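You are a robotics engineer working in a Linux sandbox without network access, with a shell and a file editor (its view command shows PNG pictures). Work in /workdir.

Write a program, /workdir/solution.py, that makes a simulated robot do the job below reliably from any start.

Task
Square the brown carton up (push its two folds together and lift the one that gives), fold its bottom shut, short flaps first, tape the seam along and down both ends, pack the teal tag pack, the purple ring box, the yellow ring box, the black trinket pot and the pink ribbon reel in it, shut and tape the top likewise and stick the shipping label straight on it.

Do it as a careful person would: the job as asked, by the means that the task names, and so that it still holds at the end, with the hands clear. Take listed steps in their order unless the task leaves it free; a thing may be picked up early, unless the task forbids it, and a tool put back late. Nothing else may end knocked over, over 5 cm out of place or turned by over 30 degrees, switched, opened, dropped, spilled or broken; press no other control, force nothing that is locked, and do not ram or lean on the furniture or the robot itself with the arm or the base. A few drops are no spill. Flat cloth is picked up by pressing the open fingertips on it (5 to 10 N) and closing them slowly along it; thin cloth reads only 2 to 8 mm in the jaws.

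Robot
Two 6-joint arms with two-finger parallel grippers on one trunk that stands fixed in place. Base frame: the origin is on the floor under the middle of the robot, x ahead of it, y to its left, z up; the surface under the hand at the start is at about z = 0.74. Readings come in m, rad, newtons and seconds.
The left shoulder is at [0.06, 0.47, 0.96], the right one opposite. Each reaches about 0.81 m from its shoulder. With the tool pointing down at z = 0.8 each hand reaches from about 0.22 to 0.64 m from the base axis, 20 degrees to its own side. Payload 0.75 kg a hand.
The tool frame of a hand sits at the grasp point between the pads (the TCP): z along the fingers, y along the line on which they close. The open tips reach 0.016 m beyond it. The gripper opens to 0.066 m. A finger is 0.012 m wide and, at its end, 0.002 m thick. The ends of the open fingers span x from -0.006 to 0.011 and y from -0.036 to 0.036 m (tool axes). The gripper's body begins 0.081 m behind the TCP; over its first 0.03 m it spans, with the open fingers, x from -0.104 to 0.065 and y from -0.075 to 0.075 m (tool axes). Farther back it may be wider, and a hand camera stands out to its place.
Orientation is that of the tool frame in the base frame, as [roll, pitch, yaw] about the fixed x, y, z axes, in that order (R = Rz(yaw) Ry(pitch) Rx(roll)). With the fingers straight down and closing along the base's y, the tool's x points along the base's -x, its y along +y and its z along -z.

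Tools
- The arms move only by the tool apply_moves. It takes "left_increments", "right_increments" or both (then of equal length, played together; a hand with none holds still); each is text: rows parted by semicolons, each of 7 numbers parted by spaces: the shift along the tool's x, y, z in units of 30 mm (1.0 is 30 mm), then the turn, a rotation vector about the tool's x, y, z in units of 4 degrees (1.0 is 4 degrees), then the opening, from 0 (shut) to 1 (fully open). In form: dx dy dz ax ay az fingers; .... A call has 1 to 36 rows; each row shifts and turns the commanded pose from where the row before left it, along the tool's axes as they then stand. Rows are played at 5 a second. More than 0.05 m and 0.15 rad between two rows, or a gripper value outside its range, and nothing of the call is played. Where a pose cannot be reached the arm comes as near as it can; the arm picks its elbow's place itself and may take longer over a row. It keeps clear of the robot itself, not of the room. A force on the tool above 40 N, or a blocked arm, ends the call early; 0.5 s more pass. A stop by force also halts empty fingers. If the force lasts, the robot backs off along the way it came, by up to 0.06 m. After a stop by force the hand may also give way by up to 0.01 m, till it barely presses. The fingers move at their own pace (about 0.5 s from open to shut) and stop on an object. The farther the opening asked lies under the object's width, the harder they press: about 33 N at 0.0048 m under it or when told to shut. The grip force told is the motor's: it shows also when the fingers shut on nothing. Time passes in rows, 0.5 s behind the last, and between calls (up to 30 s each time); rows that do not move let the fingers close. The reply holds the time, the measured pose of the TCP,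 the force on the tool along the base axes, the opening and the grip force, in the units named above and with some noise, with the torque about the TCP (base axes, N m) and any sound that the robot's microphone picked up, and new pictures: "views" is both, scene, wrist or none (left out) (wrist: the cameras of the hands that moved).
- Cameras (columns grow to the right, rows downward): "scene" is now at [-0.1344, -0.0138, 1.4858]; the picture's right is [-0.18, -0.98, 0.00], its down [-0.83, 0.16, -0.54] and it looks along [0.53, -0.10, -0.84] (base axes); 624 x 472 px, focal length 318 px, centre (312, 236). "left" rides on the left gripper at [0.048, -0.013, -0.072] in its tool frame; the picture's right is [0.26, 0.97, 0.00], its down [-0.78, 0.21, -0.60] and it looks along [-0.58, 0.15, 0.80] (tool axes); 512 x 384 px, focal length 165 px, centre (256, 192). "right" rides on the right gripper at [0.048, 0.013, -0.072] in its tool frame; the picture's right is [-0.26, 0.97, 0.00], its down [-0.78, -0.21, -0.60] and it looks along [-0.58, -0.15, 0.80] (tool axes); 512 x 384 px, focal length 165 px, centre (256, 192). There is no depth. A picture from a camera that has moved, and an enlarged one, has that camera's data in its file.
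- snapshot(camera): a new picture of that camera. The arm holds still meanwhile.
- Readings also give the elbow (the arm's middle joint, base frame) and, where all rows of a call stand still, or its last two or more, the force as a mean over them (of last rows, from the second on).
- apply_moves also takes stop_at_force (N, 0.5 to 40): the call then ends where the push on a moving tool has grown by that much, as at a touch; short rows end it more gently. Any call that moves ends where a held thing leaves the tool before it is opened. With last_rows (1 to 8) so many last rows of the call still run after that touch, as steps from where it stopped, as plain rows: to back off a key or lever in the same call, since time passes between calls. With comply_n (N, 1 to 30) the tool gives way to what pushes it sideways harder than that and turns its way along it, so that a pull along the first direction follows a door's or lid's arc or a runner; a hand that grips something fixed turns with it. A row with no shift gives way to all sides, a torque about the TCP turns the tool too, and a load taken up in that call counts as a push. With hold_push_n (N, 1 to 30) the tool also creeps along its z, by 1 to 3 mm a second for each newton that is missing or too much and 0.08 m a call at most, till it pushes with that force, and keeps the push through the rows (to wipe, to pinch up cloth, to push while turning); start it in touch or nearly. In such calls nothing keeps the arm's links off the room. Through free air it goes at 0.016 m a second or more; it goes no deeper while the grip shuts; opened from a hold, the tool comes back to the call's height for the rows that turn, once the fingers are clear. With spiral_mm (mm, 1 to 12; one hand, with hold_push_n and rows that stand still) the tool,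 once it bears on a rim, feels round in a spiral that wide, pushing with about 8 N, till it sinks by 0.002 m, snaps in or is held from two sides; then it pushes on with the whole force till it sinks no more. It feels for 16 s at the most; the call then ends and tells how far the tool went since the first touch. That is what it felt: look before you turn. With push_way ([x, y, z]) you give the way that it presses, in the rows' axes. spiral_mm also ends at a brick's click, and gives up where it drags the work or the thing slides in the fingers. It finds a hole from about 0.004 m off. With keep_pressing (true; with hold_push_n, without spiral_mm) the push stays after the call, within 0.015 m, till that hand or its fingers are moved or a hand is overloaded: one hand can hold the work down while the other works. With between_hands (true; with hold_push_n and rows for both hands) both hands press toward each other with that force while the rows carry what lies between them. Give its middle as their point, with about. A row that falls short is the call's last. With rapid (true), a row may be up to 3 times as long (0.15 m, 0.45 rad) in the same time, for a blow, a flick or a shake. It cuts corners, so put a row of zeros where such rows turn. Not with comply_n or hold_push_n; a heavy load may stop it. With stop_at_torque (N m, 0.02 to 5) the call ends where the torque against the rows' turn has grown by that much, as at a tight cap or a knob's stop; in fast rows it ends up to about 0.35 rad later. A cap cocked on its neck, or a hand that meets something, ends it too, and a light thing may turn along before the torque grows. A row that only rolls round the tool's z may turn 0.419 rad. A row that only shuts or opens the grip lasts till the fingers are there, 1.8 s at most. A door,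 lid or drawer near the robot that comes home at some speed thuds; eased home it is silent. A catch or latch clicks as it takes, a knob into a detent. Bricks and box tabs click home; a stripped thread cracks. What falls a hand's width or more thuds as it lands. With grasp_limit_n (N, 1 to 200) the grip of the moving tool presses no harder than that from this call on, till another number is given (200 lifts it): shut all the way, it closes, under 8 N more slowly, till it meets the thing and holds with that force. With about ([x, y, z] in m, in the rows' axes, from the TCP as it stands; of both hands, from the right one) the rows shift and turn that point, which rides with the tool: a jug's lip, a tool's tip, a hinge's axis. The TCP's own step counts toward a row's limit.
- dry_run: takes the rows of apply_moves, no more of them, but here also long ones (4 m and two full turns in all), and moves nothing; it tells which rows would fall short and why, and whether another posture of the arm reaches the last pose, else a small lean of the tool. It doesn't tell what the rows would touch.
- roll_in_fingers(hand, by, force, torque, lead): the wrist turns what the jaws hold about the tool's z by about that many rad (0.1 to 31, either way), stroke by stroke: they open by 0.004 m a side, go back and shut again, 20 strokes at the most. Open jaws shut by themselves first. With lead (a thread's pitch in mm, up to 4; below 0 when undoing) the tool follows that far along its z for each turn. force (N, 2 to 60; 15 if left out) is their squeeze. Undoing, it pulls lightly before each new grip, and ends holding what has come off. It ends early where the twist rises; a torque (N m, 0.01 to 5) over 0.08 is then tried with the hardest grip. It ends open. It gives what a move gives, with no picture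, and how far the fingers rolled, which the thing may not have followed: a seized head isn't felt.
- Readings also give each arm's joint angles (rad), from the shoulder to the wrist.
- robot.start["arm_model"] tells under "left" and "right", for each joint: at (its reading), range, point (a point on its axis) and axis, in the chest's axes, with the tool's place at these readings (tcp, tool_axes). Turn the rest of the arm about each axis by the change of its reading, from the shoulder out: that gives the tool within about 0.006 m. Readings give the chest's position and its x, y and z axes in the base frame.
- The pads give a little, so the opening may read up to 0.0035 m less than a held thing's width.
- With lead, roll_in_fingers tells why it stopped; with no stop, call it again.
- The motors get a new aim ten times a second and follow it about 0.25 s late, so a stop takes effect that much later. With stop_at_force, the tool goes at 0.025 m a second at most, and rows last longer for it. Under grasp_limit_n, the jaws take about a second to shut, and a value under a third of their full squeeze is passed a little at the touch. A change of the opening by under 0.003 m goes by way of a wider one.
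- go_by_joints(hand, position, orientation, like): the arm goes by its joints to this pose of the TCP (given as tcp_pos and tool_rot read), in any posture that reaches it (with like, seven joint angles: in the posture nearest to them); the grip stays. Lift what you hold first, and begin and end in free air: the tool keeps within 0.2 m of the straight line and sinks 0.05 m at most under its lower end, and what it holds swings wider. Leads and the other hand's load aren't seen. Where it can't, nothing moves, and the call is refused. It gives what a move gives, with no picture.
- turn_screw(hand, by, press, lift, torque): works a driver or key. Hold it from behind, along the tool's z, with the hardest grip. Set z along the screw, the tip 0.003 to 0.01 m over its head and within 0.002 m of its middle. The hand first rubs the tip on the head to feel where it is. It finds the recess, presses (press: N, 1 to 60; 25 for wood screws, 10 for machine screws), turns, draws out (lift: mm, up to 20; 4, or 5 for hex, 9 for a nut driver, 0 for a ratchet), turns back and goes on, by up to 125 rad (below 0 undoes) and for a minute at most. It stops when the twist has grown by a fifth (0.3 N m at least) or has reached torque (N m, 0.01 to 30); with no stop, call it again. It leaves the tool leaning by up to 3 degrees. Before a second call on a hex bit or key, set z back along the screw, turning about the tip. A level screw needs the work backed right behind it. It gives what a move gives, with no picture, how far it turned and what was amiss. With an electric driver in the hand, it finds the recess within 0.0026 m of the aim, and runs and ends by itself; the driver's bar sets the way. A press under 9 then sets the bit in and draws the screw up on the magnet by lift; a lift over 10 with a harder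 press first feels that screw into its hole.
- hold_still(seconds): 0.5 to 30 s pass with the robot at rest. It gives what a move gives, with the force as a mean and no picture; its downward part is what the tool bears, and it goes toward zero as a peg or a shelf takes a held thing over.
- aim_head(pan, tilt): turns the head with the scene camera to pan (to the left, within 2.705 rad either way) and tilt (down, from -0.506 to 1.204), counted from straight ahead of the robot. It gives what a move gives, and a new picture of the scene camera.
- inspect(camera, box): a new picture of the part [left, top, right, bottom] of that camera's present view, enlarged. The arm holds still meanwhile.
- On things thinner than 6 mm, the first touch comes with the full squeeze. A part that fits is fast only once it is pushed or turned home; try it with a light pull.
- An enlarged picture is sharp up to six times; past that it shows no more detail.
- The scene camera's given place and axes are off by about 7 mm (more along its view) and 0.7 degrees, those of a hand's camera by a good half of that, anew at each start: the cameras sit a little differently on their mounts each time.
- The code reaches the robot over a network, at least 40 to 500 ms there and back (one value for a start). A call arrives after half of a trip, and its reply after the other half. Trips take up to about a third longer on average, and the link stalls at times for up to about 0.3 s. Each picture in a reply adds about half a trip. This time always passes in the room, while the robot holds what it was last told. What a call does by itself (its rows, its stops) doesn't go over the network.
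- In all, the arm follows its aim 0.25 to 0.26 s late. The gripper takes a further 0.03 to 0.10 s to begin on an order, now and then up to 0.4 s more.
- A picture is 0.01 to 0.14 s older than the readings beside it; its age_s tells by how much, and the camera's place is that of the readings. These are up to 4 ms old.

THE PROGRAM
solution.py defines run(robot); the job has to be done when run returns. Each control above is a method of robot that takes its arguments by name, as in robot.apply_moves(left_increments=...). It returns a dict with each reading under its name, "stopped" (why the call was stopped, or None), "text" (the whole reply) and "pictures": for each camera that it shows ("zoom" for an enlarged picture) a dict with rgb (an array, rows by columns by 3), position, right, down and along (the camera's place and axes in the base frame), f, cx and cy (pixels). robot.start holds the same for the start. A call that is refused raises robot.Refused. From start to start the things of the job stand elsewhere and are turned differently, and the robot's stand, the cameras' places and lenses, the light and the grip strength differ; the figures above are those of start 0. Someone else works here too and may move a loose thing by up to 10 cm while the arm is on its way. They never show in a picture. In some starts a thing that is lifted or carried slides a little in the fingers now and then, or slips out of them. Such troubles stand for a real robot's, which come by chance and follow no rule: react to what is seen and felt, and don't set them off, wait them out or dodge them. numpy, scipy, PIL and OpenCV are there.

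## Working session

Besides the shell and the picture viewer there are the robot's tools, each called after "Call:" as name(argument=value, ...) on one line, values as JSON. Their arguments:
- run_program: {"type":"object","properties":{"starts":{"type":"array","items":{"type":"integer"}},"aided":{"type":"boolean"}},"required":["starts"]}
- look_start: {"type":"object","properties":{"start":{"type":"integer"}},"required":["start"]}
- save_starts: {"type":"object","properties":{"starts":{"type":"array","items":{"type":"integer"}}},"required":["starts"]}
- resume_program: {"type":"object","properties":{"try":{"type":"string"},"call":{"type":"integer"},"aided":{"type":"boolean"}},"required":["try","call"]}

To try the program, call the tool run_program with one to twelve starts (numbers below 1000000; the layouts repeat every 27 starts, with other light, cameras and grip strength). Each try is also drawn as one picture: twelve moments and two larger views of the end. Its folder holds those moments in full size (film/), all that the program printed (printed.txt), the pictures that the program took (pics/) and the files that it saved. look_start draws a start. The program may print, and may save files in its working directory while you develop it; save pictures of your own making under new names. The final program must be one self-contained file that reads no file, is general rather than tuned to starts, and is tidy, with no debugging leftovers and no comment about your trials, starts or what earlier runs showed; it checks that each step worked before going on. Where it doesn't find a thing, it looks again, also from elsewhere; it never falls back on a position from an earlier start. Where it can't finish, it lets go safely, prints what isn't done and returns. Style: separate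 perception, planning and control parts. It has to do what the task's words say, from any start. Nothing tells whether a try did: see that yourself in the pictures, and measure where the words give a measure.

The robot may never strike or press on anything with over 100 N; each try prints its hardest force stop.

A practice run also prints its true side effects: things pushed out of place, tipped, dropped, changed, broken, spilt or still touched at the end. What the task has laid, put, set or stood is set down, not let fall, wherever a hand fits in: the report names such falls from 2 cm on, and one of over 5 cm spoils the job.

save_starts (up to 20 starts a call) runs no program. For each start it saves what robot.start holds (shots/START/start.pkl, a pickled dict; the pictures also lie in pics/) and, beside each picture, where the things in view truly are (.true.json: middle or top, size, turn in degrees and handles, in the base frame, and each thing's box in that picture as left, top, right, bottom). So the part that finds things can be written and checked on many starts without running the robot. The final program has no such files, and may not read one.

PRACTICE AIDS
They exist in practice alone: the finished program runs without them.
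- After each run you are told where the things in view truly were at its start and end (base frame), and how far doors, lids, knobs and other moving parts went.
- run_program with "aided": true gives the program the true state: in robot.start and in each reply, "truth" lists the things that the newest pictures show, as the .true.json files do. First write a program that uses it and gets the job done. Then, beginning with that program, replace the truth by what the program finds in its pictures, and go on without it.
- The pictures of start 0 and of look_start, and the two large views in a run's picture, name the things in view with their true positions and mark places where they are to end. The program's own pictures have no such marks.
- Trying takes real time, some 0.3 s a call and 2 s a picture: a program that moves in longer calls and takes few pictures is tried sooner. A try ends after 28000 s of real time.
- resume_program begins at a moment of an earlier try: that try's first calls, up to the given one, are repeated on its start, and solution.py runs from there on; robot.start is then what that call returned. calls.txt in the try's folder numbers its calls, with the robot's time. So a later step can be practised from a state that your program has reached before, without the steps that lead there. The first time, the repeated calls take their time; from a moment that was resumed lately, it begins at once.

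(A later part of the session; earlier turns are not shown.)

```bash
cd /workdir && cat src/a_geom.py src/b_control.py
```

```text
import math

import cv2
import numpy as np
from scipy import ndimage, optimize, sparse, spatial
from scipy.spatial.transform import Rotation

# ======================================================================================
# Geometry and kinematics
# ======================================================================================

X, Y, Z = np.eye(3)
HANDS = ('left', 'right')
TABLE = 0.74
rad, deg = math.radians, math.degrees


class Trouble(Exception):
    """A step could not be done."""


def vec(*values):
    return np.array(values, float)


def unit(v):
    return np.asarray(v, float) / np.linalg.norm(v)


def turn(axis, angle):
    x, y, z = unit(axis)
    cross = np.array([[0, -z, y], [z, 0, -x], [-y, x, 0]])
    return np.eye(3) + math.sin(angle) * cross + (1 - math.cos(angle)) * cross @ cross


def rotvec(matrix):
    return Rotation.from_matrix(matrix).as_rotvec()


def wrap(angle, period=2 * math.pi):
    return (angle + period / 2) % period - period / 2


def heading(angle):
    return vec(math.cos(angle), math.sin(angle), 0)


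def bearing(v):
    return math.atan2(v[1], v[0])


class Pose:
    """A rigid frame: place p and axes R (columns)."""

    def __init__(self, p=(0, 0, 0), R=None):
        self.p = np.array(p, float)
        self.R = np.eye(3) if R is None else np.array(R, float)

    def __matmul__(self, other):
        return Pose(self.p + self.R @ other.p, self.R @ other.R)

    def __repr__(self):
        return 'Pose(%s, z=%s, y=%s)' % (self.p.round(4), self.R[:, 2].round(3), self.R[:, 1].round(3))

    def inv(self):
        return Pose(-self.R.T @ self.p, self.R.T)

    def at(self, *local):
        """Local point(s) in the outer frame."""
        return np.asarray(local[0] if len(local) == 1 else local, float) @ self.R.T + self.p

    def local(self, point):
        return (np.asarray(point, float) - self.p) @ self.R

    def shifted(self, shift):
        return Pose(self.p + shift, self.R)

    def turned(self, axis, angle, about=None):
        about = self.p if about is None else about
        R = turn(axis, angle)
        return Pose(about + R @ (self.p - about), R @ self.R)

    def toward(self, other, share):
        step = Rotation.from_rotvec(share * rotvec(self.R.T @ other.R)).as_matrix()
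        return Pose(self.p + share * (other.p - self.p), self.R @ step)

    def gap(self, other):
        return np.linalg.norm(other.p - self.p), np.linalg.norm(rotvec(self.R.T @ other.R))


def nudge(six):
    """The pose given by a shift and a rotation vector."""
    return Pose(six[:3], Rotation.from_rotvec(six[3:6]).as_matrix())


def tool_axes(fingers, closing):
    """Tool axes with z along `fingers` and y as near to `closing` as can be."""
    z = unit(fingers)
    y = unit(closing - z * (closing @ z))
    return np.column_stack([np.cross(y, z), y, z])


class ArmModel:
    """Closed-form kinematics of one arm, with the joints counted as on the right arm."""

    UPPER, FORE, HAND, CRANK = 0.3059, 0.300, 0.1997, 0.1965
    LOW = vec(-2.9, -1.73, 0.1, -2.9, -1.75, -2.9)
    HIGH = vec(2.9, 1.14, 3.0, 2.9, 2.1, 2.9)
    FLANGE = np.array([[0., 0, 1], [0, 1, 0], [-1, 0, 0]])

    def __init__(self, hand):
        side = -1 if hand == 'left' else 1
        self.shoulder = vec(0.06, -0.47 * side, 0.96)
        self.signs = vec(side, 1, 1, side, 1, side)

    def from_reading(self, angles):
        return np.delete(np.asarray(angles, float), 2) * self.signs

    def to_reading(self, q):
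        return [float(a) for a in np.insert(q * self.signs, 2, 0.0)]

    def links(self, q):
        """Elbow, wrist and tool pose at joint angles q."""
        waist = turn(Z, q[0])
        lean = q[1] + self.CRANK
        elbow = self.shoulder + self.UPPER * waist @ vec(math.sin(lean), 0, math.cos(lean))
        fore = waist @ turn(Y, q[1] + q[2] - math.pi / 2)
        wrist = elbow + self.FORE * fore[:, 0]
        R = fore @ turn(X, q[3]) @ turn(Y, q[4]) @ turn(X, q[5]) @ self.FLANGE
        return elbow, wrist, Pose(wrist + self.HAND * R[:, 2], R)

    def tool(self, q):
        return self.links(q)[2]

    def torques(self, q, force, point):
        """Joint torques that exert the force at a point given in the tool's frame."""
        here = self.tool(q).at(point)
        return np.array([(self.tool(q + step).at(point) - here) @ force / 1e-5 for step in 1e-5 * np.eye(6)])

    def postures(self, pose):
        """Both wrist postures that reach the pose (joint limits aside), or none."""
        d = pose.p - self.HAND * pose.R[:, 2] - self.shoulder
        span = np.linalg.norm(d)
        if not 0.03 < span < self.UPPER + self.FORE:
            return []
        inner = math.acos((self.UPPER ** 2 + span ** 2 - self.FORE ** 2) / (2 * self.UPPER * span))
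        knee = math.acos((self.UPPER ** 2 + self.FORE ** 2 - span ** 2) / (2 * self.UPPER * self.FORE))
        lean = math.atan2(math.hypot(d[0], d[1]), d[2]) - inner
        q0, q1, q2 = bearing(d), lean - self.CRANK, math.pi - knee + self.CRANK
        M = (turn(Z, q0) @ turn(Y, q1 + q2 - math.pi / 2)).T @ pose.R @ self.FLANGE.T
        bend = math.acos(np.clip(M[0, 0], -1, 1))
        q3, q5 = math.atan2(M[1, 0], -M[2, 0]), math.atan2(M[0, 1], M[0, 2])
        return [vec(q0, q1, q2, q3, bend, q5),
                vec(q0, q1, q2, wrap(q3 + math.pi), -bend, wrap(q5 + math.pi))]

    def margin(self, q):
        """How far (rad) the posture is from joint ends and from the stretched elbow."""
        return min(np.min(q - self.LOW), np.min(self.HIGH - q), q[2] - self.CRANK - 0.1)

    def solve(self, pose, near=None):
        """The posture nearest to `near` (else, where its joints allow, the one with the wrist bent forward), or None."""
        options = self.postures(pose)
        if not options:
            return None
        if near is None:
            return max(options, key=lambda q: min(self.margin(q), 0.2) + 0.01 * (q[4] > 0))
        options = [near + wrap(q - near) for q in options]
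        return min(options, key=lambda q: np.abs(q - near).sum())

    def start_for(self, poses):
        """The posture at the first pose from which the others are best reached."""
        def ease(q):
            least = self.margin(q)
            for pose in poses[1:]:
                q = self.solve(pose, q)
                if q is None:
                    return -1
                least = min(least, self.margin(q))
            return min(least, 0.2)

        options = self.postures(poses[0])
        return max(options, key=lambda q: ease(q) + 0.01 * (q[4] > 0)) if options else None

    @staticmethod
    def stops(q, goal):
        """Postures on the way to the goal, such that the two rolls rest while the wrist is straight."""
        if q[4] * goal[4] >= 0:
            return [goal]
        crossing = q + (goal - q) * q[4] / (q[4] - goal[4])
        before, after = crossing.copy(), crossing.copy()
        before[4], after[4] = np.clip((q[4], goal[4]), -0.35, 0.35)
        return [before, after, goal]


ARMS = {hand: ArmModel(hand) for hand in HANDS}
# ======================================================================================
# Control: absolute moves on top of the robot's incremental rows
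# ======================================================================================

FULL_OPENING = 0.066


class Arm:
    """One arm's state: where it is meant to be and what its motors were last told."""

    PLAY = vec(0.005, 0.011, 0.0085, 0.004, 0.0035, 0.006)  # how far each joint trails, by friction
    STIFFNESS = vec(80, 250, 250, 50, 80, 30)  # N m / rad
    PUSH_STEP = 4.0  # N a row
    STRAIGHT = 0.15  # rad; bent less, the wrist's two rolls cannot be told apart

    def __init__(self, hand, reading):
        self.hand, self.model = hand, ARMS[hand]
        self.offsets = np.zeros(6)  # true joint angles less their readings
        self.lead = np.zeros(6)
        self.push = np.zeros(3)  # the force that the tool is to exert
        self.strain = np.zeros(6)  # what the joints are told beyond their place for that force
        self.opening = FULL_OPENING
        self.read(reading)
        self.anchor(1.0, self.joints)

    def read(self, reading):
        self.read_joints = self.model.from_reading(reading[self.hand + '_joint angles'])
        self.width = reading[self.hand + '_gripper_width']
        self.force = np.array(reading[self.hand + '_ft_force'])

    @property
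    def joints(self):
        return self.read_joints + self.offsets

    @property
    def pose(self):
        return self.model.tool(self.joints)

    @property
    def aim(self):
        return self.model.tool(self.posture)

    def anchor(self, share, posture=None):
        """Take it that the present command stands for a posture this much nearer to the measured one."""
        posture = self.posture if posture is None else posture
        self.posture = self.model.solve(self.model.tool(posture).toward(self.pose, share), self.joints)
        if self.posture is None:
            self.posture = self.joints
        self.command = self.model.tool(self.posture - self.offsets + self.lead + self.strain)

    def plan(self, poses):
        """The postures along the poses; raises where one is out of reach.

        Where the wrist comes nearly straight, the joints go evenly from the posture before to the one after.
        """
        postures, skipped = [self.posture], 0
        for k, pose in enumerate(poses):
            last = postures[-1]
            q = self.model.solve(pose, last)
            if q is not None and abs(q[4]) < self.STRAIGHT and k < len(poses) - 1:
                skipped += 1
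                continue
            if q is None or self.model.margin(q) < 0:
                raise Trouble('the %s hand cannot reach %s %s' % (self.hand, pose, q))
            postures += [last + (q - last) * (i + 1) / (skipped + 1) for i in range(skipped + 1)]
            skipped = 0
        return postures[1:]

    def row(self, posture, opening, push):
        """The increment that takes the arm to the posture, each joint led by its play."""
        self.lead = np.clip(self.lead + 8 * (posture - self.posture), -self.PLAY, self.PLAY)
        change = push - self.push
        self.push = self.push + change * min(1.0, self.PUSH_STEP / max(np.linalg.norm(change), 1e-9))
        self.strain = self.model.torques(posture, self.push, np.zeros(3)) / self.STIFFNESS
        command = self.model.tool(posture - self.offsets + self.lead + self.strain)
        step = self.command.inv() @ command
        self.posture, self.command, self.opening = posture, command, opening
        values = [*(step.p / 0.03), *(rotvec(step.R) / rad(4)), np.clip(opening / FULL_OPENING, 0, 1)]
        return ' '.join('%.4f' % v for v in values)


class Driver:
    """Plays paths of true, absolute tool poses with one or both arms."""

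    ROW_TIME, MAX_ROWS = 0.2, 36

    def __init__(self, robot):
        self.robot = robot
        self.reading = robot.start
        self.arms = {hand: Arm(hand, robot.start) for hand in HANDS}
        self.left, self.right = self.arms['left'], self.arms['right']

    def call(self, name, **arguments):
        reply = getattr(self.robot, name)(**arguments)
        if 'left_joint angles' in reply:
            self.reading = reply
            for arm in self.arms.values():
                arm.read(reply)
        return reply

    def play(self, paths, free=(), **options):
        """Play {hand: [(posture, opening, push), ...]}, one a row. Returns why it was stopped, or None.

        The hands in `free` touch nothing at the end, so their miss there corrects later commands.
        """
        easing = max((math.ceil(np.linalg.norm(self.arms[hand].push) / Arm.PUSH_STEP) for hand in free), default=0)
        paths = {hand: [(self.arms[hand].posture, self.arms[hand].opening, path[0][2])] * easing + path
                 for hand, path in paths.items()}
        count = max(max(len(path), math.ceil(np.linalg.norm(path[-1][2] - self.arms[hand].push) / Arm.PUSH_STEP))
                    for hand, path in paths.items())
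        for first in range(0, count, self.MAX_ROWS):
            rows = range(first, min(count, first + self.MAX_ROWS))
            texts = {hand + '_increments': '; '.join(self.arms[hand].row(*path[min(k, len(path) - 1)]) for k in rows)
                     for hand, path in paths.items()}
            for key, why in self.call('dry_run', **texts).items():
                if key.endswith('would fall short') and why:
                    raise Trouble('the %s: %s' % (key, why))
            stopped = self.call('apply_moves', views='none', **texts, **options)['stopped']
            if stopped:
                for hand in paths:
                    self.arms[hand].lead[:] = self.arms[hand].strain[:] = self.arms[hand].push[:] = 0
                    self.arms[hand].anchor(1.0)
                return stopped
        for hand in free:
            arm = self.arms[hand]
            miss = arm.pose.gap(arm.aim)[0]
            if miss > 0.018: print('  MISS', hand, round(miss, 3), arm.aim.p, self.reading['text'][:300])  # DEV
            arm.anchor(0.6 if miss < 0.02 else 1.0)
        return None

    def move(self, goals, speed=0.12, spin=0.55, rest=0, push={}, **options):
        """Move the hands in step along straight legs: {hand: pose or [pose or (pose, opening), ...]}."""
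        legs = {}
        for hand, points in goals.items():
            opening, legs[hand] = self.arms[hand].opening, []
            for point in points if isinstance(points, list) else [points]:
                pose, opening = point if isinstance(point, tuple) else (point, opening)
                legs[hand].append((pose, opening))
        steps = {hand: [] for hand in goals}
        last = {hand: self.arms[hand].aim for hand in goals}
        for k in range(max(len(leg) for leg in legs.values())):
            now = {hand: leg[min(k, len(leg) - 1)] for hand, leg in legs.items()}
            gaps = [last[hand].gap(pose) for hand, (pose, _) in now.items()]
            rows = max(1, *(math.ceil(max(d / speed, a / spin) / self.ROW_TIME - 1e-6) for d, a in gaps))
            for hand, (pose, opening) in now.items():
                steps[hand] += [(last[hand].toward(pose, (i + 1) / rows), opening) for i in range(rows)]
                last[hand] = pose
        paths = {}
        for hand, path in steps.items():
            poses, openings = zip(*path, *[path[-1]] * rest)
            paths[hand] = [(q, opening, push.get(hand, np.zeros(3))) for q, opening in zip(self.arms[hand].plan(poses), openings)]
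        return self.play(paths, **options)

    def go(self, goals, **options):
        """Like move, for paths that end in free air."""
        return self.move(goals, free=tuple(goals), **options)

    def settle(self, goals, tolerance=0.002, tries=2):
        """Correct the hands, in free air, until they stand at the goals."""
        for _ in range(tries):
            off = {hand: goal for hand, goal in goals.items() if self.arms[hand].pose.gap(goal)[0] > tolerance}
            if not off:
                break
            for hand in off:
                self.arms[hand].anchor(0.6)
            self.go(off)

    def grip(self, hand, width, **options):
        arm = self.arms[hand]
        self.play({hand: [(arm.posture, width, arm.push)]}, **options)
        return arm.width

    def glide(self, goals, speed=0.17, spin=0.55):
        """Go through free air along straight lines in joint space: {hand: pose, posture or a list of them}."""
        paths = {}
        for hand, points in goals.items():
            arm = self.arms[hand]
            q, paths[hand] = arm.posture, []
            for point in points if isinstance(points, list) else [points]:
                goal = arm.model.solve(point) if isinstance(point, Pose) else point
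                if goal is None or arm.model.margin(goal) < 0:
                    raise Trouble('the %s hand cannot reach %s %s' % (hand, point, goal))
                for stop in arm.model.stops(q, goal):
                    fine = [arm.model.tool(q + (stop - q) * s) for s in np.linspace(0, 1, 21)]
                    seconds = 20 * max(max(d / speed, a / spin) for d, a in map(Pose.gap, fine, fine[1:]))
                    rows = max(1, math.ceil(max(seconds, np.abs(stop - q).max() / (2 * spin)) / self.ROW_TIME))
                    paths[hand] += [(q + (stop - q) * (i + 1) / rows, arm.opening, np.zeros(3)) for i in range(rows)]
                    q = stop
        return self.play(paths, free=tuple(goals))
```

```bash
cd /workdir && cat src/c_cameras.py src/d_edges.py
```

```text
# ======================================================================================
# Perception: pictures, and the calibration of cameras and joints against one another
# ======================================================================================

class Picture:
    """An image with the pose (x right, y down, z along) and lens of the camera that took it."""

    def __init__(self, rgb, pose, f, centre):
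        self.rgb, self.pose, self.f, self.centre = rgb, pose, f, np.array(centre, float)

    @classmethod
    def given(cls, data):
        axes = Rotation.from_matrix(np.column_stack([data['right'], data['down'], data['along']]))
        return cls(np.asarray(data['rgb']), Pose(data['position'], axes.as_matrix()), data['f'],
                   (data['cx'], data['cy']))

    def pixels(self, points):
        """Where the points show; far outside the image for those behind the camera."""
        local = self.pose.local(points)
        return self.centre + self.f * local[..., :2] / np.maximum(local[..., 2:], 1e-3)

    def rays(self, pixels):
        flat = (np.asarray(pixels, float) - self.centre) / self.f
        return np.concatenate([flat, np.ones_like(flat[..., :1])], -1) @ self.pose.R.T

    def on_level(self, pixels, height):
        rays = self.rays(pixels)
        return self.pose.p + rays * (height - self.pose.p[2]) / rays[..., 2:]

    def shows(self, points, border=2):
        pixels = self.pixels(points)
        return np.all((pixels > border) & (pixels < np.array(self.rgb.shape[1::-1]) - border), -1)

    def sample(self, points):
        """Colours at an image-shaped array of points."""
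        pixels = np.clip(self.pixels(points) - 0.5, -10, 5000).astype(np.float32)
        return cv2.remap(self.rgb, pixels[..., 0], pixels[..., 1], cv2.INTER_LINEAR, borderMode=cv2.BORDER_REPLICATE)


def grid(frame, xs, ys, step):
    """Points on a frame's x-y plane: x along the columns, y down the rows."""
    x, y = np.meshgrid(np.arange(*xs, step), np.arange(*ys, step))
    return frame.at(np.stack([x, y, np.zeros_like(x)], -1))


class Features:
    """SIFT features of a picture, taken after warping it onto a plane so that all views look alike."""

    STEP = 0.0012

    def __init__(self, picture, points):
        grey = cv2.cvtColor(picture.sample(points), cv2.COLOR_RGB2GRAY)
        keys, codes = cv2.SIFT_create(600, contrastThreshold=0.02).detectAndCompute(
            grey, picture.shows(points, 4).astype(np.uint8))
        small = [i for i, key in enumerate(keys) if key.size < 14]
        self.spots = np.array([keys[i].pt for i in small], np.float32).reshape(-1, 2)
        self.angles = np.array([keys[i].angle for i in small])
        self.sizes = np.array([keys[i].size for i in small])
        if small:
            self.codes = np.sqrt(codes[small] / codes[small].sum(1, keepdims=True))
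            places = points[0, 0] + self.spots @ np.array([points[0, 1] - points[0, 0], points[1, 0] - points[0, 0]])
            self.flat = (picture.pixels(places) - picture.centre) / picture.f

    def matches(self, other, slack):
        """Index pairs of features that look alike and agree with one plane to within `slack`."""
        if min(len(self.spots), len(other.spots)) < 8:
            return []
        unlike = 2 - 2 * self.codes @ other.codes.T
        i, j = np.nonzero(unlike < 0.32)
        fits = ((np.linalg.norm(self.spots[i] - other.spots[j], axis=1) < 0.09 / self.STEP)
                & (np.abs(wrap(self.angles[i] - other.angles[j], 360)) < 25)
                & (np.abs(np.log(self.sizes[i] / other.sizes[j])) < 0.4))
        table = np.full(unlike.shape, 4, np.float32)
        table[i[fits], j[fits]] = unlike[i[fits], j[fits]]
        i, j = np.arange(len(table)), table.argmin(1)
        best, second = np.partition(table, 1, axis=1)[:, :2].T
        clear = (table.argmin(0)[j] == i) & (best < 0.16) & (best < 0.5 * second)
        i, j = i[clear], j[clear]
        if len(i) < 8:
            return []
        agree = cv2.findHomography(self.spots[i], other.spots[j], cv2.RANSAC, slack / self.STEP)[1]
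        return list(zip(i[agree[:, 0] > 0], j[agree[:, 0] > 0])) if agree is not None and agree.sum() >= 7 else []


def feature_tracks(pictures):
    """Sightings of points common to several pictures: (picture index, track index, ray slopes)."""
    upright = Pose((0.63, 0, TABLE), tool_axes(vec(0.87, 0, -0.5), vec(-0.5, 0, -0.87)))
    level = Pose((0, 0, TABLE + 0.015), tool_axes(-Z, -X))
    planes = [(grid(upright, (-0.25, 0.5), (-0.42, 0.06), Features.STEP), 0.003),
              (grid(level, (-0.38, 0.6), (-0.72, -0.2), Features.STEP), 0.01)]
    sightings, links = {}, []
    for plane, (points, slack) in enumerate(planes):
        found = [Features(picture, points) for picture in pictures]
        for a, b in zip(*np.triu_indices(len(found), 1)):
            for pair in found[a].matches(found[b], slack):
                keys = [(view, plane, *found[view].flat[k].round(5)) for view, k in zip((a, b), pair)]
                links.append([sightings.setdefault(key, len(sightings)) for key in keys])
    if not links:
        raise Trouble('the cameras see nothing in common')
    graph = sparse.coo_matrix((np.ones(len(links)), np.transpose(links)), shape=(len(sightings),) * 2)
    track = sparse.csgraph.connected_components(graph, directed=False)[1]
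    table = np.array(list(sightings))
    view = table[:, 0].astype(int)
    length = np.bincount(track)
    distinct = np.bincount(np.unique(np.c_[track, view], axis=0)[:, 0])
    keep = ((length >= 3) & (length == distinct))[track]
    return view[keep], np.unique(track[keep], return_inverse=True)[1], table[keep, 2:]


class Calibration:
    """Joint offsets and camera mounts, found by making the rays of all cameras meet."""

    SPREAD = np.r_[np.tile([0.03] * 6 + [0.004] * 3 + [0.008] * 3, 2), [0.007] * 3, [0.012] * 3]

    def __init__(self, values=None):
        self.values = np.zeros(len(self.SPREAD)) if values is None else values

    def offsets(self, hand):
        return self.values[12 * HANDS.index(hand):][:6]

    def true_pose(self, camera, given, read_joints):
        """Where a camera truly stood that was reported at `given`."""
        if camera == 'scene':
            return given @ nudge(self.values[24:])
        model = ARMS[camera]
        mount = model.tool(read_joints).inv() @ given @ nudge(self.values[12 * HANDS.index(camera) + 6:])
        return model.tool(read_joints + self.offsets(camera)) @ mount

    @classmethod
    def fit(cls, shots):
        """shots: [(camera, picture as given, joint readings)]. Returns the fit and its doubt (m) at the tools."""
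        view, track, flat = feature_tracks([picture for _, picture, _ in shots])
        bearings = np.c_[flat, np.ones(len(flat))] / np.sqrt(1 + (flat ** 2).sum(1, keepdims=True))
        gather = sparse.csr_matrix((np.ones(len(track)), (track, np.arange(len(track)))))
        weight = np.ones(len(track))

        def misses(values):
            poses = [cls(values).true_pose(camera, picture.pose, q) for camera, picture, q in shots]
            origin = np.array([pose.p for pose in poses])[view]
            ray = np.einsum('nij,nj->ni', np.array([pose.R for pose in poses])[view], bearings)
            across = (np.eye(3) - ray[:, :, None] * ray[:, None, :]) * weight[:, None, None]
            normal = (gather @ across.reshape(-1, 9)).reshape(-1, 3, 3) + 1e-6 * np.eye(3)
            pull = gather @ np.einsum('nij,nj->ni', across, origin) + 1e-6 * vec(0.6, 0, 0.8)
            seen = np.linalg.solve(normal, pull[..., None])[track, :, 0] - origin
            return np.cross(ray, seen) / np.linalg.norm(seen, axis=1, keepdims=True)

        def costs(values):
            return np.r_[(misses(values) * np.sqrt(weight)[:, None]).ravel() / 0.004, values / cls.SPREAD]

        values = np.zeros(len(cls.SPREAD))
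        for _ in range(10):
            now = costs(values)
            slopes = np.transpose([(costs(values + step) - now) / 1e-6 for step in 1e-6 * np.eye(len(values))])
            values = values - np.linalg.lstsq(slopes, now, rcond=None)[0]
            miss = np.linalg.norm(misses(values), axis=1)
            weight = 1 / (1 + (miss / (2 * np.median(miss))) ** 2)
        spread = np.sqrt(np.diag(np.linalg.inv(slopes.T @ slopes)))
        print('calibration', len(track), np.bincount(view), round(np.median(miss), 4), (0.4 * spread[[0, 1, 2, 12, 13, 14]].max() * 1000).round(1))  # DEV
        return cls(values), 0.4 * spread[[0, 1, 2, 12, 13, 14]].max() + np.median(miss)


class Eyes:
    """Takes pictures whose camera poses are the true ones."""

    def __init__(self, driver):
        self.driver = driver
        self.calibration = Calibration()
        self.head = None

    def aim_head(self, pan, tilt):
        self.head = Picture.given(self.driver.call('aim_head', pan=pan, tilt=tilt)['pictures']['scene'])

    def raw(self, camera, box=None):
        """A shot as the robot reports it: (camera, picture, joint readings)."""
        if box is None:
            data = self.driver.call('snapshot', camera=camera)['pictures'][camera]
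        else:
            data = self.driver.call('inspect', camera=camera, box=box)['pictures']['zoom']
        joints = self.driver.arms[camera].read_joints if camera in HANDS else None
        return camera, Picture.given(data), joints

    def corrected(self, shot):
        camera, picture, joints = shot
        return Picture(picture.rgb, self.calibration.true_pose(camera, picture.pose, joints), picture.f,
                       picture.centre)

    def look(self, camera):
        return self.corrected(self.raw(camera))

    def box_around(self, point, radius):
        """The part of the head camera's view that holds a ball, shaped like the whole view."""
        head = self.corrected(('scene', self.head, None))
        size = np.array(head.rgb.shape[1::-1])
        half = np.minimum(size / size[1] * head.f * radius / head.pose.local(point)[2], size / 2)
        middle = np.clip(head.pixels(point), half, size - half)
        return [int(round(v)) for v in (*(middle - half), *(middle + half))]

    def zoom(self, point, radius):
        """An enlarged picture of the head camera around a point."""
        return self.corrected(self.raw('scene', self.box_around(point, radius)))


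# ======================================================================================
# Perception: laying wire figures of things on the edges in a picture
# ======================================================================================

class Figure:
    """Lines to be seen (pairs of ends), and the panels (corner and two sides) that may hide them."""

    def __init__(self, lines=(), panels=()):
        self.lines, self.panels = np.reshape(lines, (-1, 2, 3)), np.reshape(panels, (-1, 3, 3))

    def __add__(self, other):
        return Figure(np.r_[self.lines, other.lines], np.r_[self.panels, other.panels])

    def placed(self, frame):
        return Figure(frame.at(self.lines), self.panels @ frame.R.T + np.outer((1, 0, 0), frame.p))

    @classmethod
    def panel(cls, corner, a, b, sides=4):
        ends = [corner, corner + b, corner + a + b, corner + a, corner]
        return cls(list(zip(ends, ends[1:]))[:sides], [corner, a, b])

    @classmethod
    def oblong(cls, length, width, height):
        return cls(cls.panel(vec(-length / 2, -width / 2, height), length * X, width * Y).lines)

    @classmethod
    def block(cls, low, high):
        sides, figure = np.diag(high - low), cls()
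        for k in range(3):
            a, b = sides[k - 1], sides[k - 2]
            figure += cls.panel(low, a, b, sides=0) + cls.panel(high, -a, -b, sides=0)
            figure += cls([(corner, corner + sides[k]) for corner in (low, low + a, low + b, low + a + b)])
        return figure

    @classmethod
    def ring(cls, centre, radius):
        ends = [centre + radius * heading(angle) for angle in np.linspace(0, 2 * math.pi, 25)]
        return cls(list(zip(ends, ends[1:])))

    @classmethod
    def drum(cls, centre, radius, half):
        low, high = cls.ring(centre - half * Z, radius), cls.ring(centre + half * Z, radius)
        return low + high + cls(panels=[(a, b - a, 2 * half * Z) for a, b in low.lines])

    def stations(self, spacing):
        """Evenly spread places on the lines, as (line, share of its length)."""
        counts = np.maximum(1, np.round(np.linalg.norm(self.lines[:, 1] - self.lines[:, 0], axis=1) / spacing))
        return np.repeat(np.arange(len(counts)), counts.astype(int)), np.concatenate([(np.arange(n) + 0.5) / n for n in counts])

    def points(self, stations):
        line, share = stations
        return self.lines[line, 0] + share[:, None] * (self.lines[line, 1] - self.lines[line, 0])

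    def hides(self, points, eye):
        corner, a, b = self.panels.transpose(1, 0, 2)
        normal = np.cross(a, b)
        normal /= np.linalg.norm(normal, axis=1, keepdims=True)
        front, behind = ((eye - corner) * normal).sum(1), ((corner - points[:, None]) * normal).sum(2)
        through = (front * behind > 0) & (np.abs(behind) > 0.0025)
        hit = eye + (points - eye)[:, None] * (front / np.where(through, front + behind, 1))[..., None] - corner
        for side in (a, b):
            through &= np.abs((hit * side).sum(2) / (side * side).sum(1) - 0.5) < 0.51
        return through.any(1)


class Edges:
    """How plainly (0 to 1) a picture shows a straight edge, by direction and pixel."""

    WAYS, FAINT, CHANCE = 12, 0.07, 0.25

    def __init__(self, picture, unknown=None):
        self.picture = picture
        logs = cv2.GaussianBlur(np.log(picture.rgb.astype(np.float32) + 15), (0, 0), 0.8)
        right, down = cv2.Sobel(logs, -1, 1, 0, scale=0.35), cv2.Sobel(logs, -1, 0, 1, scale=0.35)
        steps = []
        for angle in np.arange(self.WAYS) * math.pi / self.WAYS:
            run = np.round(5 * heading(angle)[:2]).astype(int)
            line = cv2.line(np.zeros((11, 11), np.float32), 5 - run, 5 + run, 1)
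            step = cv2.filter2D(down * math.cos(angle) - right * math.sin(angle), -1, line / line.sum())
            steps.append(cv2.transform(step * step, np.ones((1, 3), np.float32)))
        peak = cv2.dilate(np.max(steps, 0), np.ones((3, 3))) + 1e-9
        self.sharp = np.square(steps) / (peak * (peak + self.FAINT ** 2))
        self.known = np.ones(self.sharp.shape, bool) & (True if unknown is None else ~unknown)

    def spread(self, pixels):
        """The map with each edge widened by so many pixels a side, less what chance gives."""
        size = 2 * round(pixels) + 1
        return self.known * np.array([cv2.blur(cv2.dilate(way, np.ones((size, size))), (size, size)) - self.CHANCE
                                      for way in self.sharp])

    def read(self, table, x, y, tangents):
        """The table's values at the pixels, for edges in these directions; nought outside the picture."""
        way = np.round(np.arctan2(tangents[..., 1], tangents[..., 0]) * self.WAYS / math.pi).astype(int) % self.WAYS
        height, width = self.known.shape[1:]
        inside = (x >= 0) & (x < width) & (y >= 0) & (y < height)
        return np.take(table, ((way * height + y.astype(int)) * width + x.astype(int)) * inside) * inside


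class Match:
    """The values for which a shape (a function from values to a Figure) lies best on a picture's edges."""

    STEP, SPACING = 0.005, 0.007

    def __init__(self, edges, shape, guess, doubt):
        self.edges, self.picture, self.shape = edges, edges.picture, shape
        self.guess, self.doubt = np.array(guess, float), np.array(doubt, float)
        self.values = self.guess.copy()
        figure = shape(self.guess)
        self.stations = figure.stations(self.SPACING)
        self.scale = self.picture.f / self.picture.pose.local(figure.lines.mean((0, 1)))[2]
        self.size = np.linalg.norm(np.ptp(figure.lines.reshape(-1, 3), axis=0)) / 2
        self.wide = edges.spread(0.6 * self.STEP * self.scale)
        self.quality = self.score = 0.0

    def view(self, values):
        """The figure's points, their lines' directions in the picture, and how much each point counts.

        Points that fall together in the picture share one count.
        """
        figure = self.shape(values)
        points, ends = figure.points(self.stations), figure.lines[self.stations[0]]
        run = self.picture.pixels(ends[:, 1]) - self.picture.pixels(ends[:, 0])
        tangents = run / (np.linalg.norm(run, axis=1, keepdims=True) + 1e-9)
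        seen = ~figure.hides(points, self.picture.pose.p)
        pixels = self.picture.pixels(points[seen]) / (self.SPACING * self.scale)
        pairs = spatial.cKDTree(np.c_[pixels, 2 * tangents[seen] ** 2]).query_pairs(0.7, output_type='ndarray')
        weight = np.zeros(len(points))
        weight[seen] = 1 / (1 + np.bincount(pairs.ravel(), minlength=seen.sum()))
        return points, tangents, weight

    def rough(self, values):
        points, tangents, weight = self.view(values)
        return self.edges.read(self.wide, *self.picture.pixels(points).T, tangents) @ weight

    def places(self, reach, swing, count):
        """The best few values that differ from the guess by a level shift and a turn (the first three values)."""
        steps = np.arange(-round(reach / self.STEP), round(reach / self.STEP) + 1) * self.STEP
        shifts = np.stack(np.meshgrid(steps, steps, [0], indexing='ij'), -1) @ self.picture.pose.R
        turns = np.linspace(-swing, swing, 1 + 2 * math.ceil(swing / min(0.2, 2 * self.STEP / self.size)))
        scores = []
        for angle in turns:
            points, tangents, weight = self.view(self.guess + angle * np.eye(len(self.guess))[2])
            used = np.flatnonzero(weight)[::1 + np.count_nonzero(weight) // 200]
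            local = self.picture.pose.local(points[used]).T.astype(np.float32)[:, None, None]
            x, y, z = local + np.moveaxis(shifts, -1, 0).astype(np.float32)
            x, y = (float(centre) + float(self.picture.f) * side / z for centre, side in zip(self.picture.centre, (x, y)))
            scores.append(self.edges.read(self.wide, x, y, tangents[used]) @ weight[used] * weight.sum() / weight[used].sum())
        scores = np.array(scores)
        peaks = np.argwhere(scores == ndimage.maximum_filter(scores, 5))
        best = peaks[np.argsort(-scores[tuple(peaks.T)])[:count]]
        return [np.r_[self.guess[:3] + (steps[i], steps[j], turns[k]), self.guess[3:]] for k, i, j in best
                if scores.max() - scores[k, i, j] <= 0.25 * abs(scores.max())]

    def scan(self, values, index):
        """The values with one of them set to the best within three doubts of its guess."""
        trials = np.tile(values, (25, 1))
        offs = np.linspace(-3, 3, len(trials))
        trials[:, index] = self.guess[index] + offs * self.doubt[index]
        return trials[np.argmax([self.rough(trial) for trial in trials] - 0.3 * offs ** 2)]

    def refine(self, values):
        """Draw the lines onto the nearest edges, looking less and less far to their sides."""
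        sides = np.arange(-12, 12.1, 0.5)
        for window in np.geomspace(max(2.0, self.STEP * self.scale), 1.5, 12):
            points, tangents, weight = self.view(values)
            pixels, normals = self.picture.pixels(points), tangents[:, ::-1] * (-1, 1)
            weight = weight * self.edges.read(self.edges.known, *pixels.T, tangents)
            found = self.edges.read(self.edges.sharp, *(pixels.T[..., None] + normals.T[..., None] * sides), tangents[:, None])
            pull = found * np.exp(-0.5 * (sides / window) ** 2)
            miss = pull @ sides / (pull.sum(1) + 1e-6)
            trust = np.sqrt(weight * pull.max(1)) / (2 * window)
            slopes = np.transpose([((self.picture.pixels(self.shape(values + step).points(self.stations)) - pixels) * normals).sum(1)
                                   for step in 1e-3 * np.diag(self.doubt)]) / 1e-3
            change = np.linalg.lstsq(np.r_[slopes * trust[:, None], np.eye(len(values))],
                                     np.r_[1.3 * miss * trust, (self.guess - values) / self.doubt], rcond=None)[0]
            values = values + change * self.doubt
        plain = (found * np.exp(-0.5 * (sides / max(2.0, 0.002 * self.scale)) ** 2)).max(1)
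        return values, (plain - Edges.CHANCE) @ weight, plain @ weight / (weight.sum() + 10)

    def solve(self, starts=None, scanned=()):
        results = []
        for values in [self.guess] if starts is None else starts:
            for _ in range(2 if scanned else 1):
                for index in scanned:
                    values = self.scan(values, index)
                values, score, quality = self.refine(values)
            results.append((values, score, quality))
        self.values, self.score, self.quality = max(results, key=lambda result: result[1])
        return self
```

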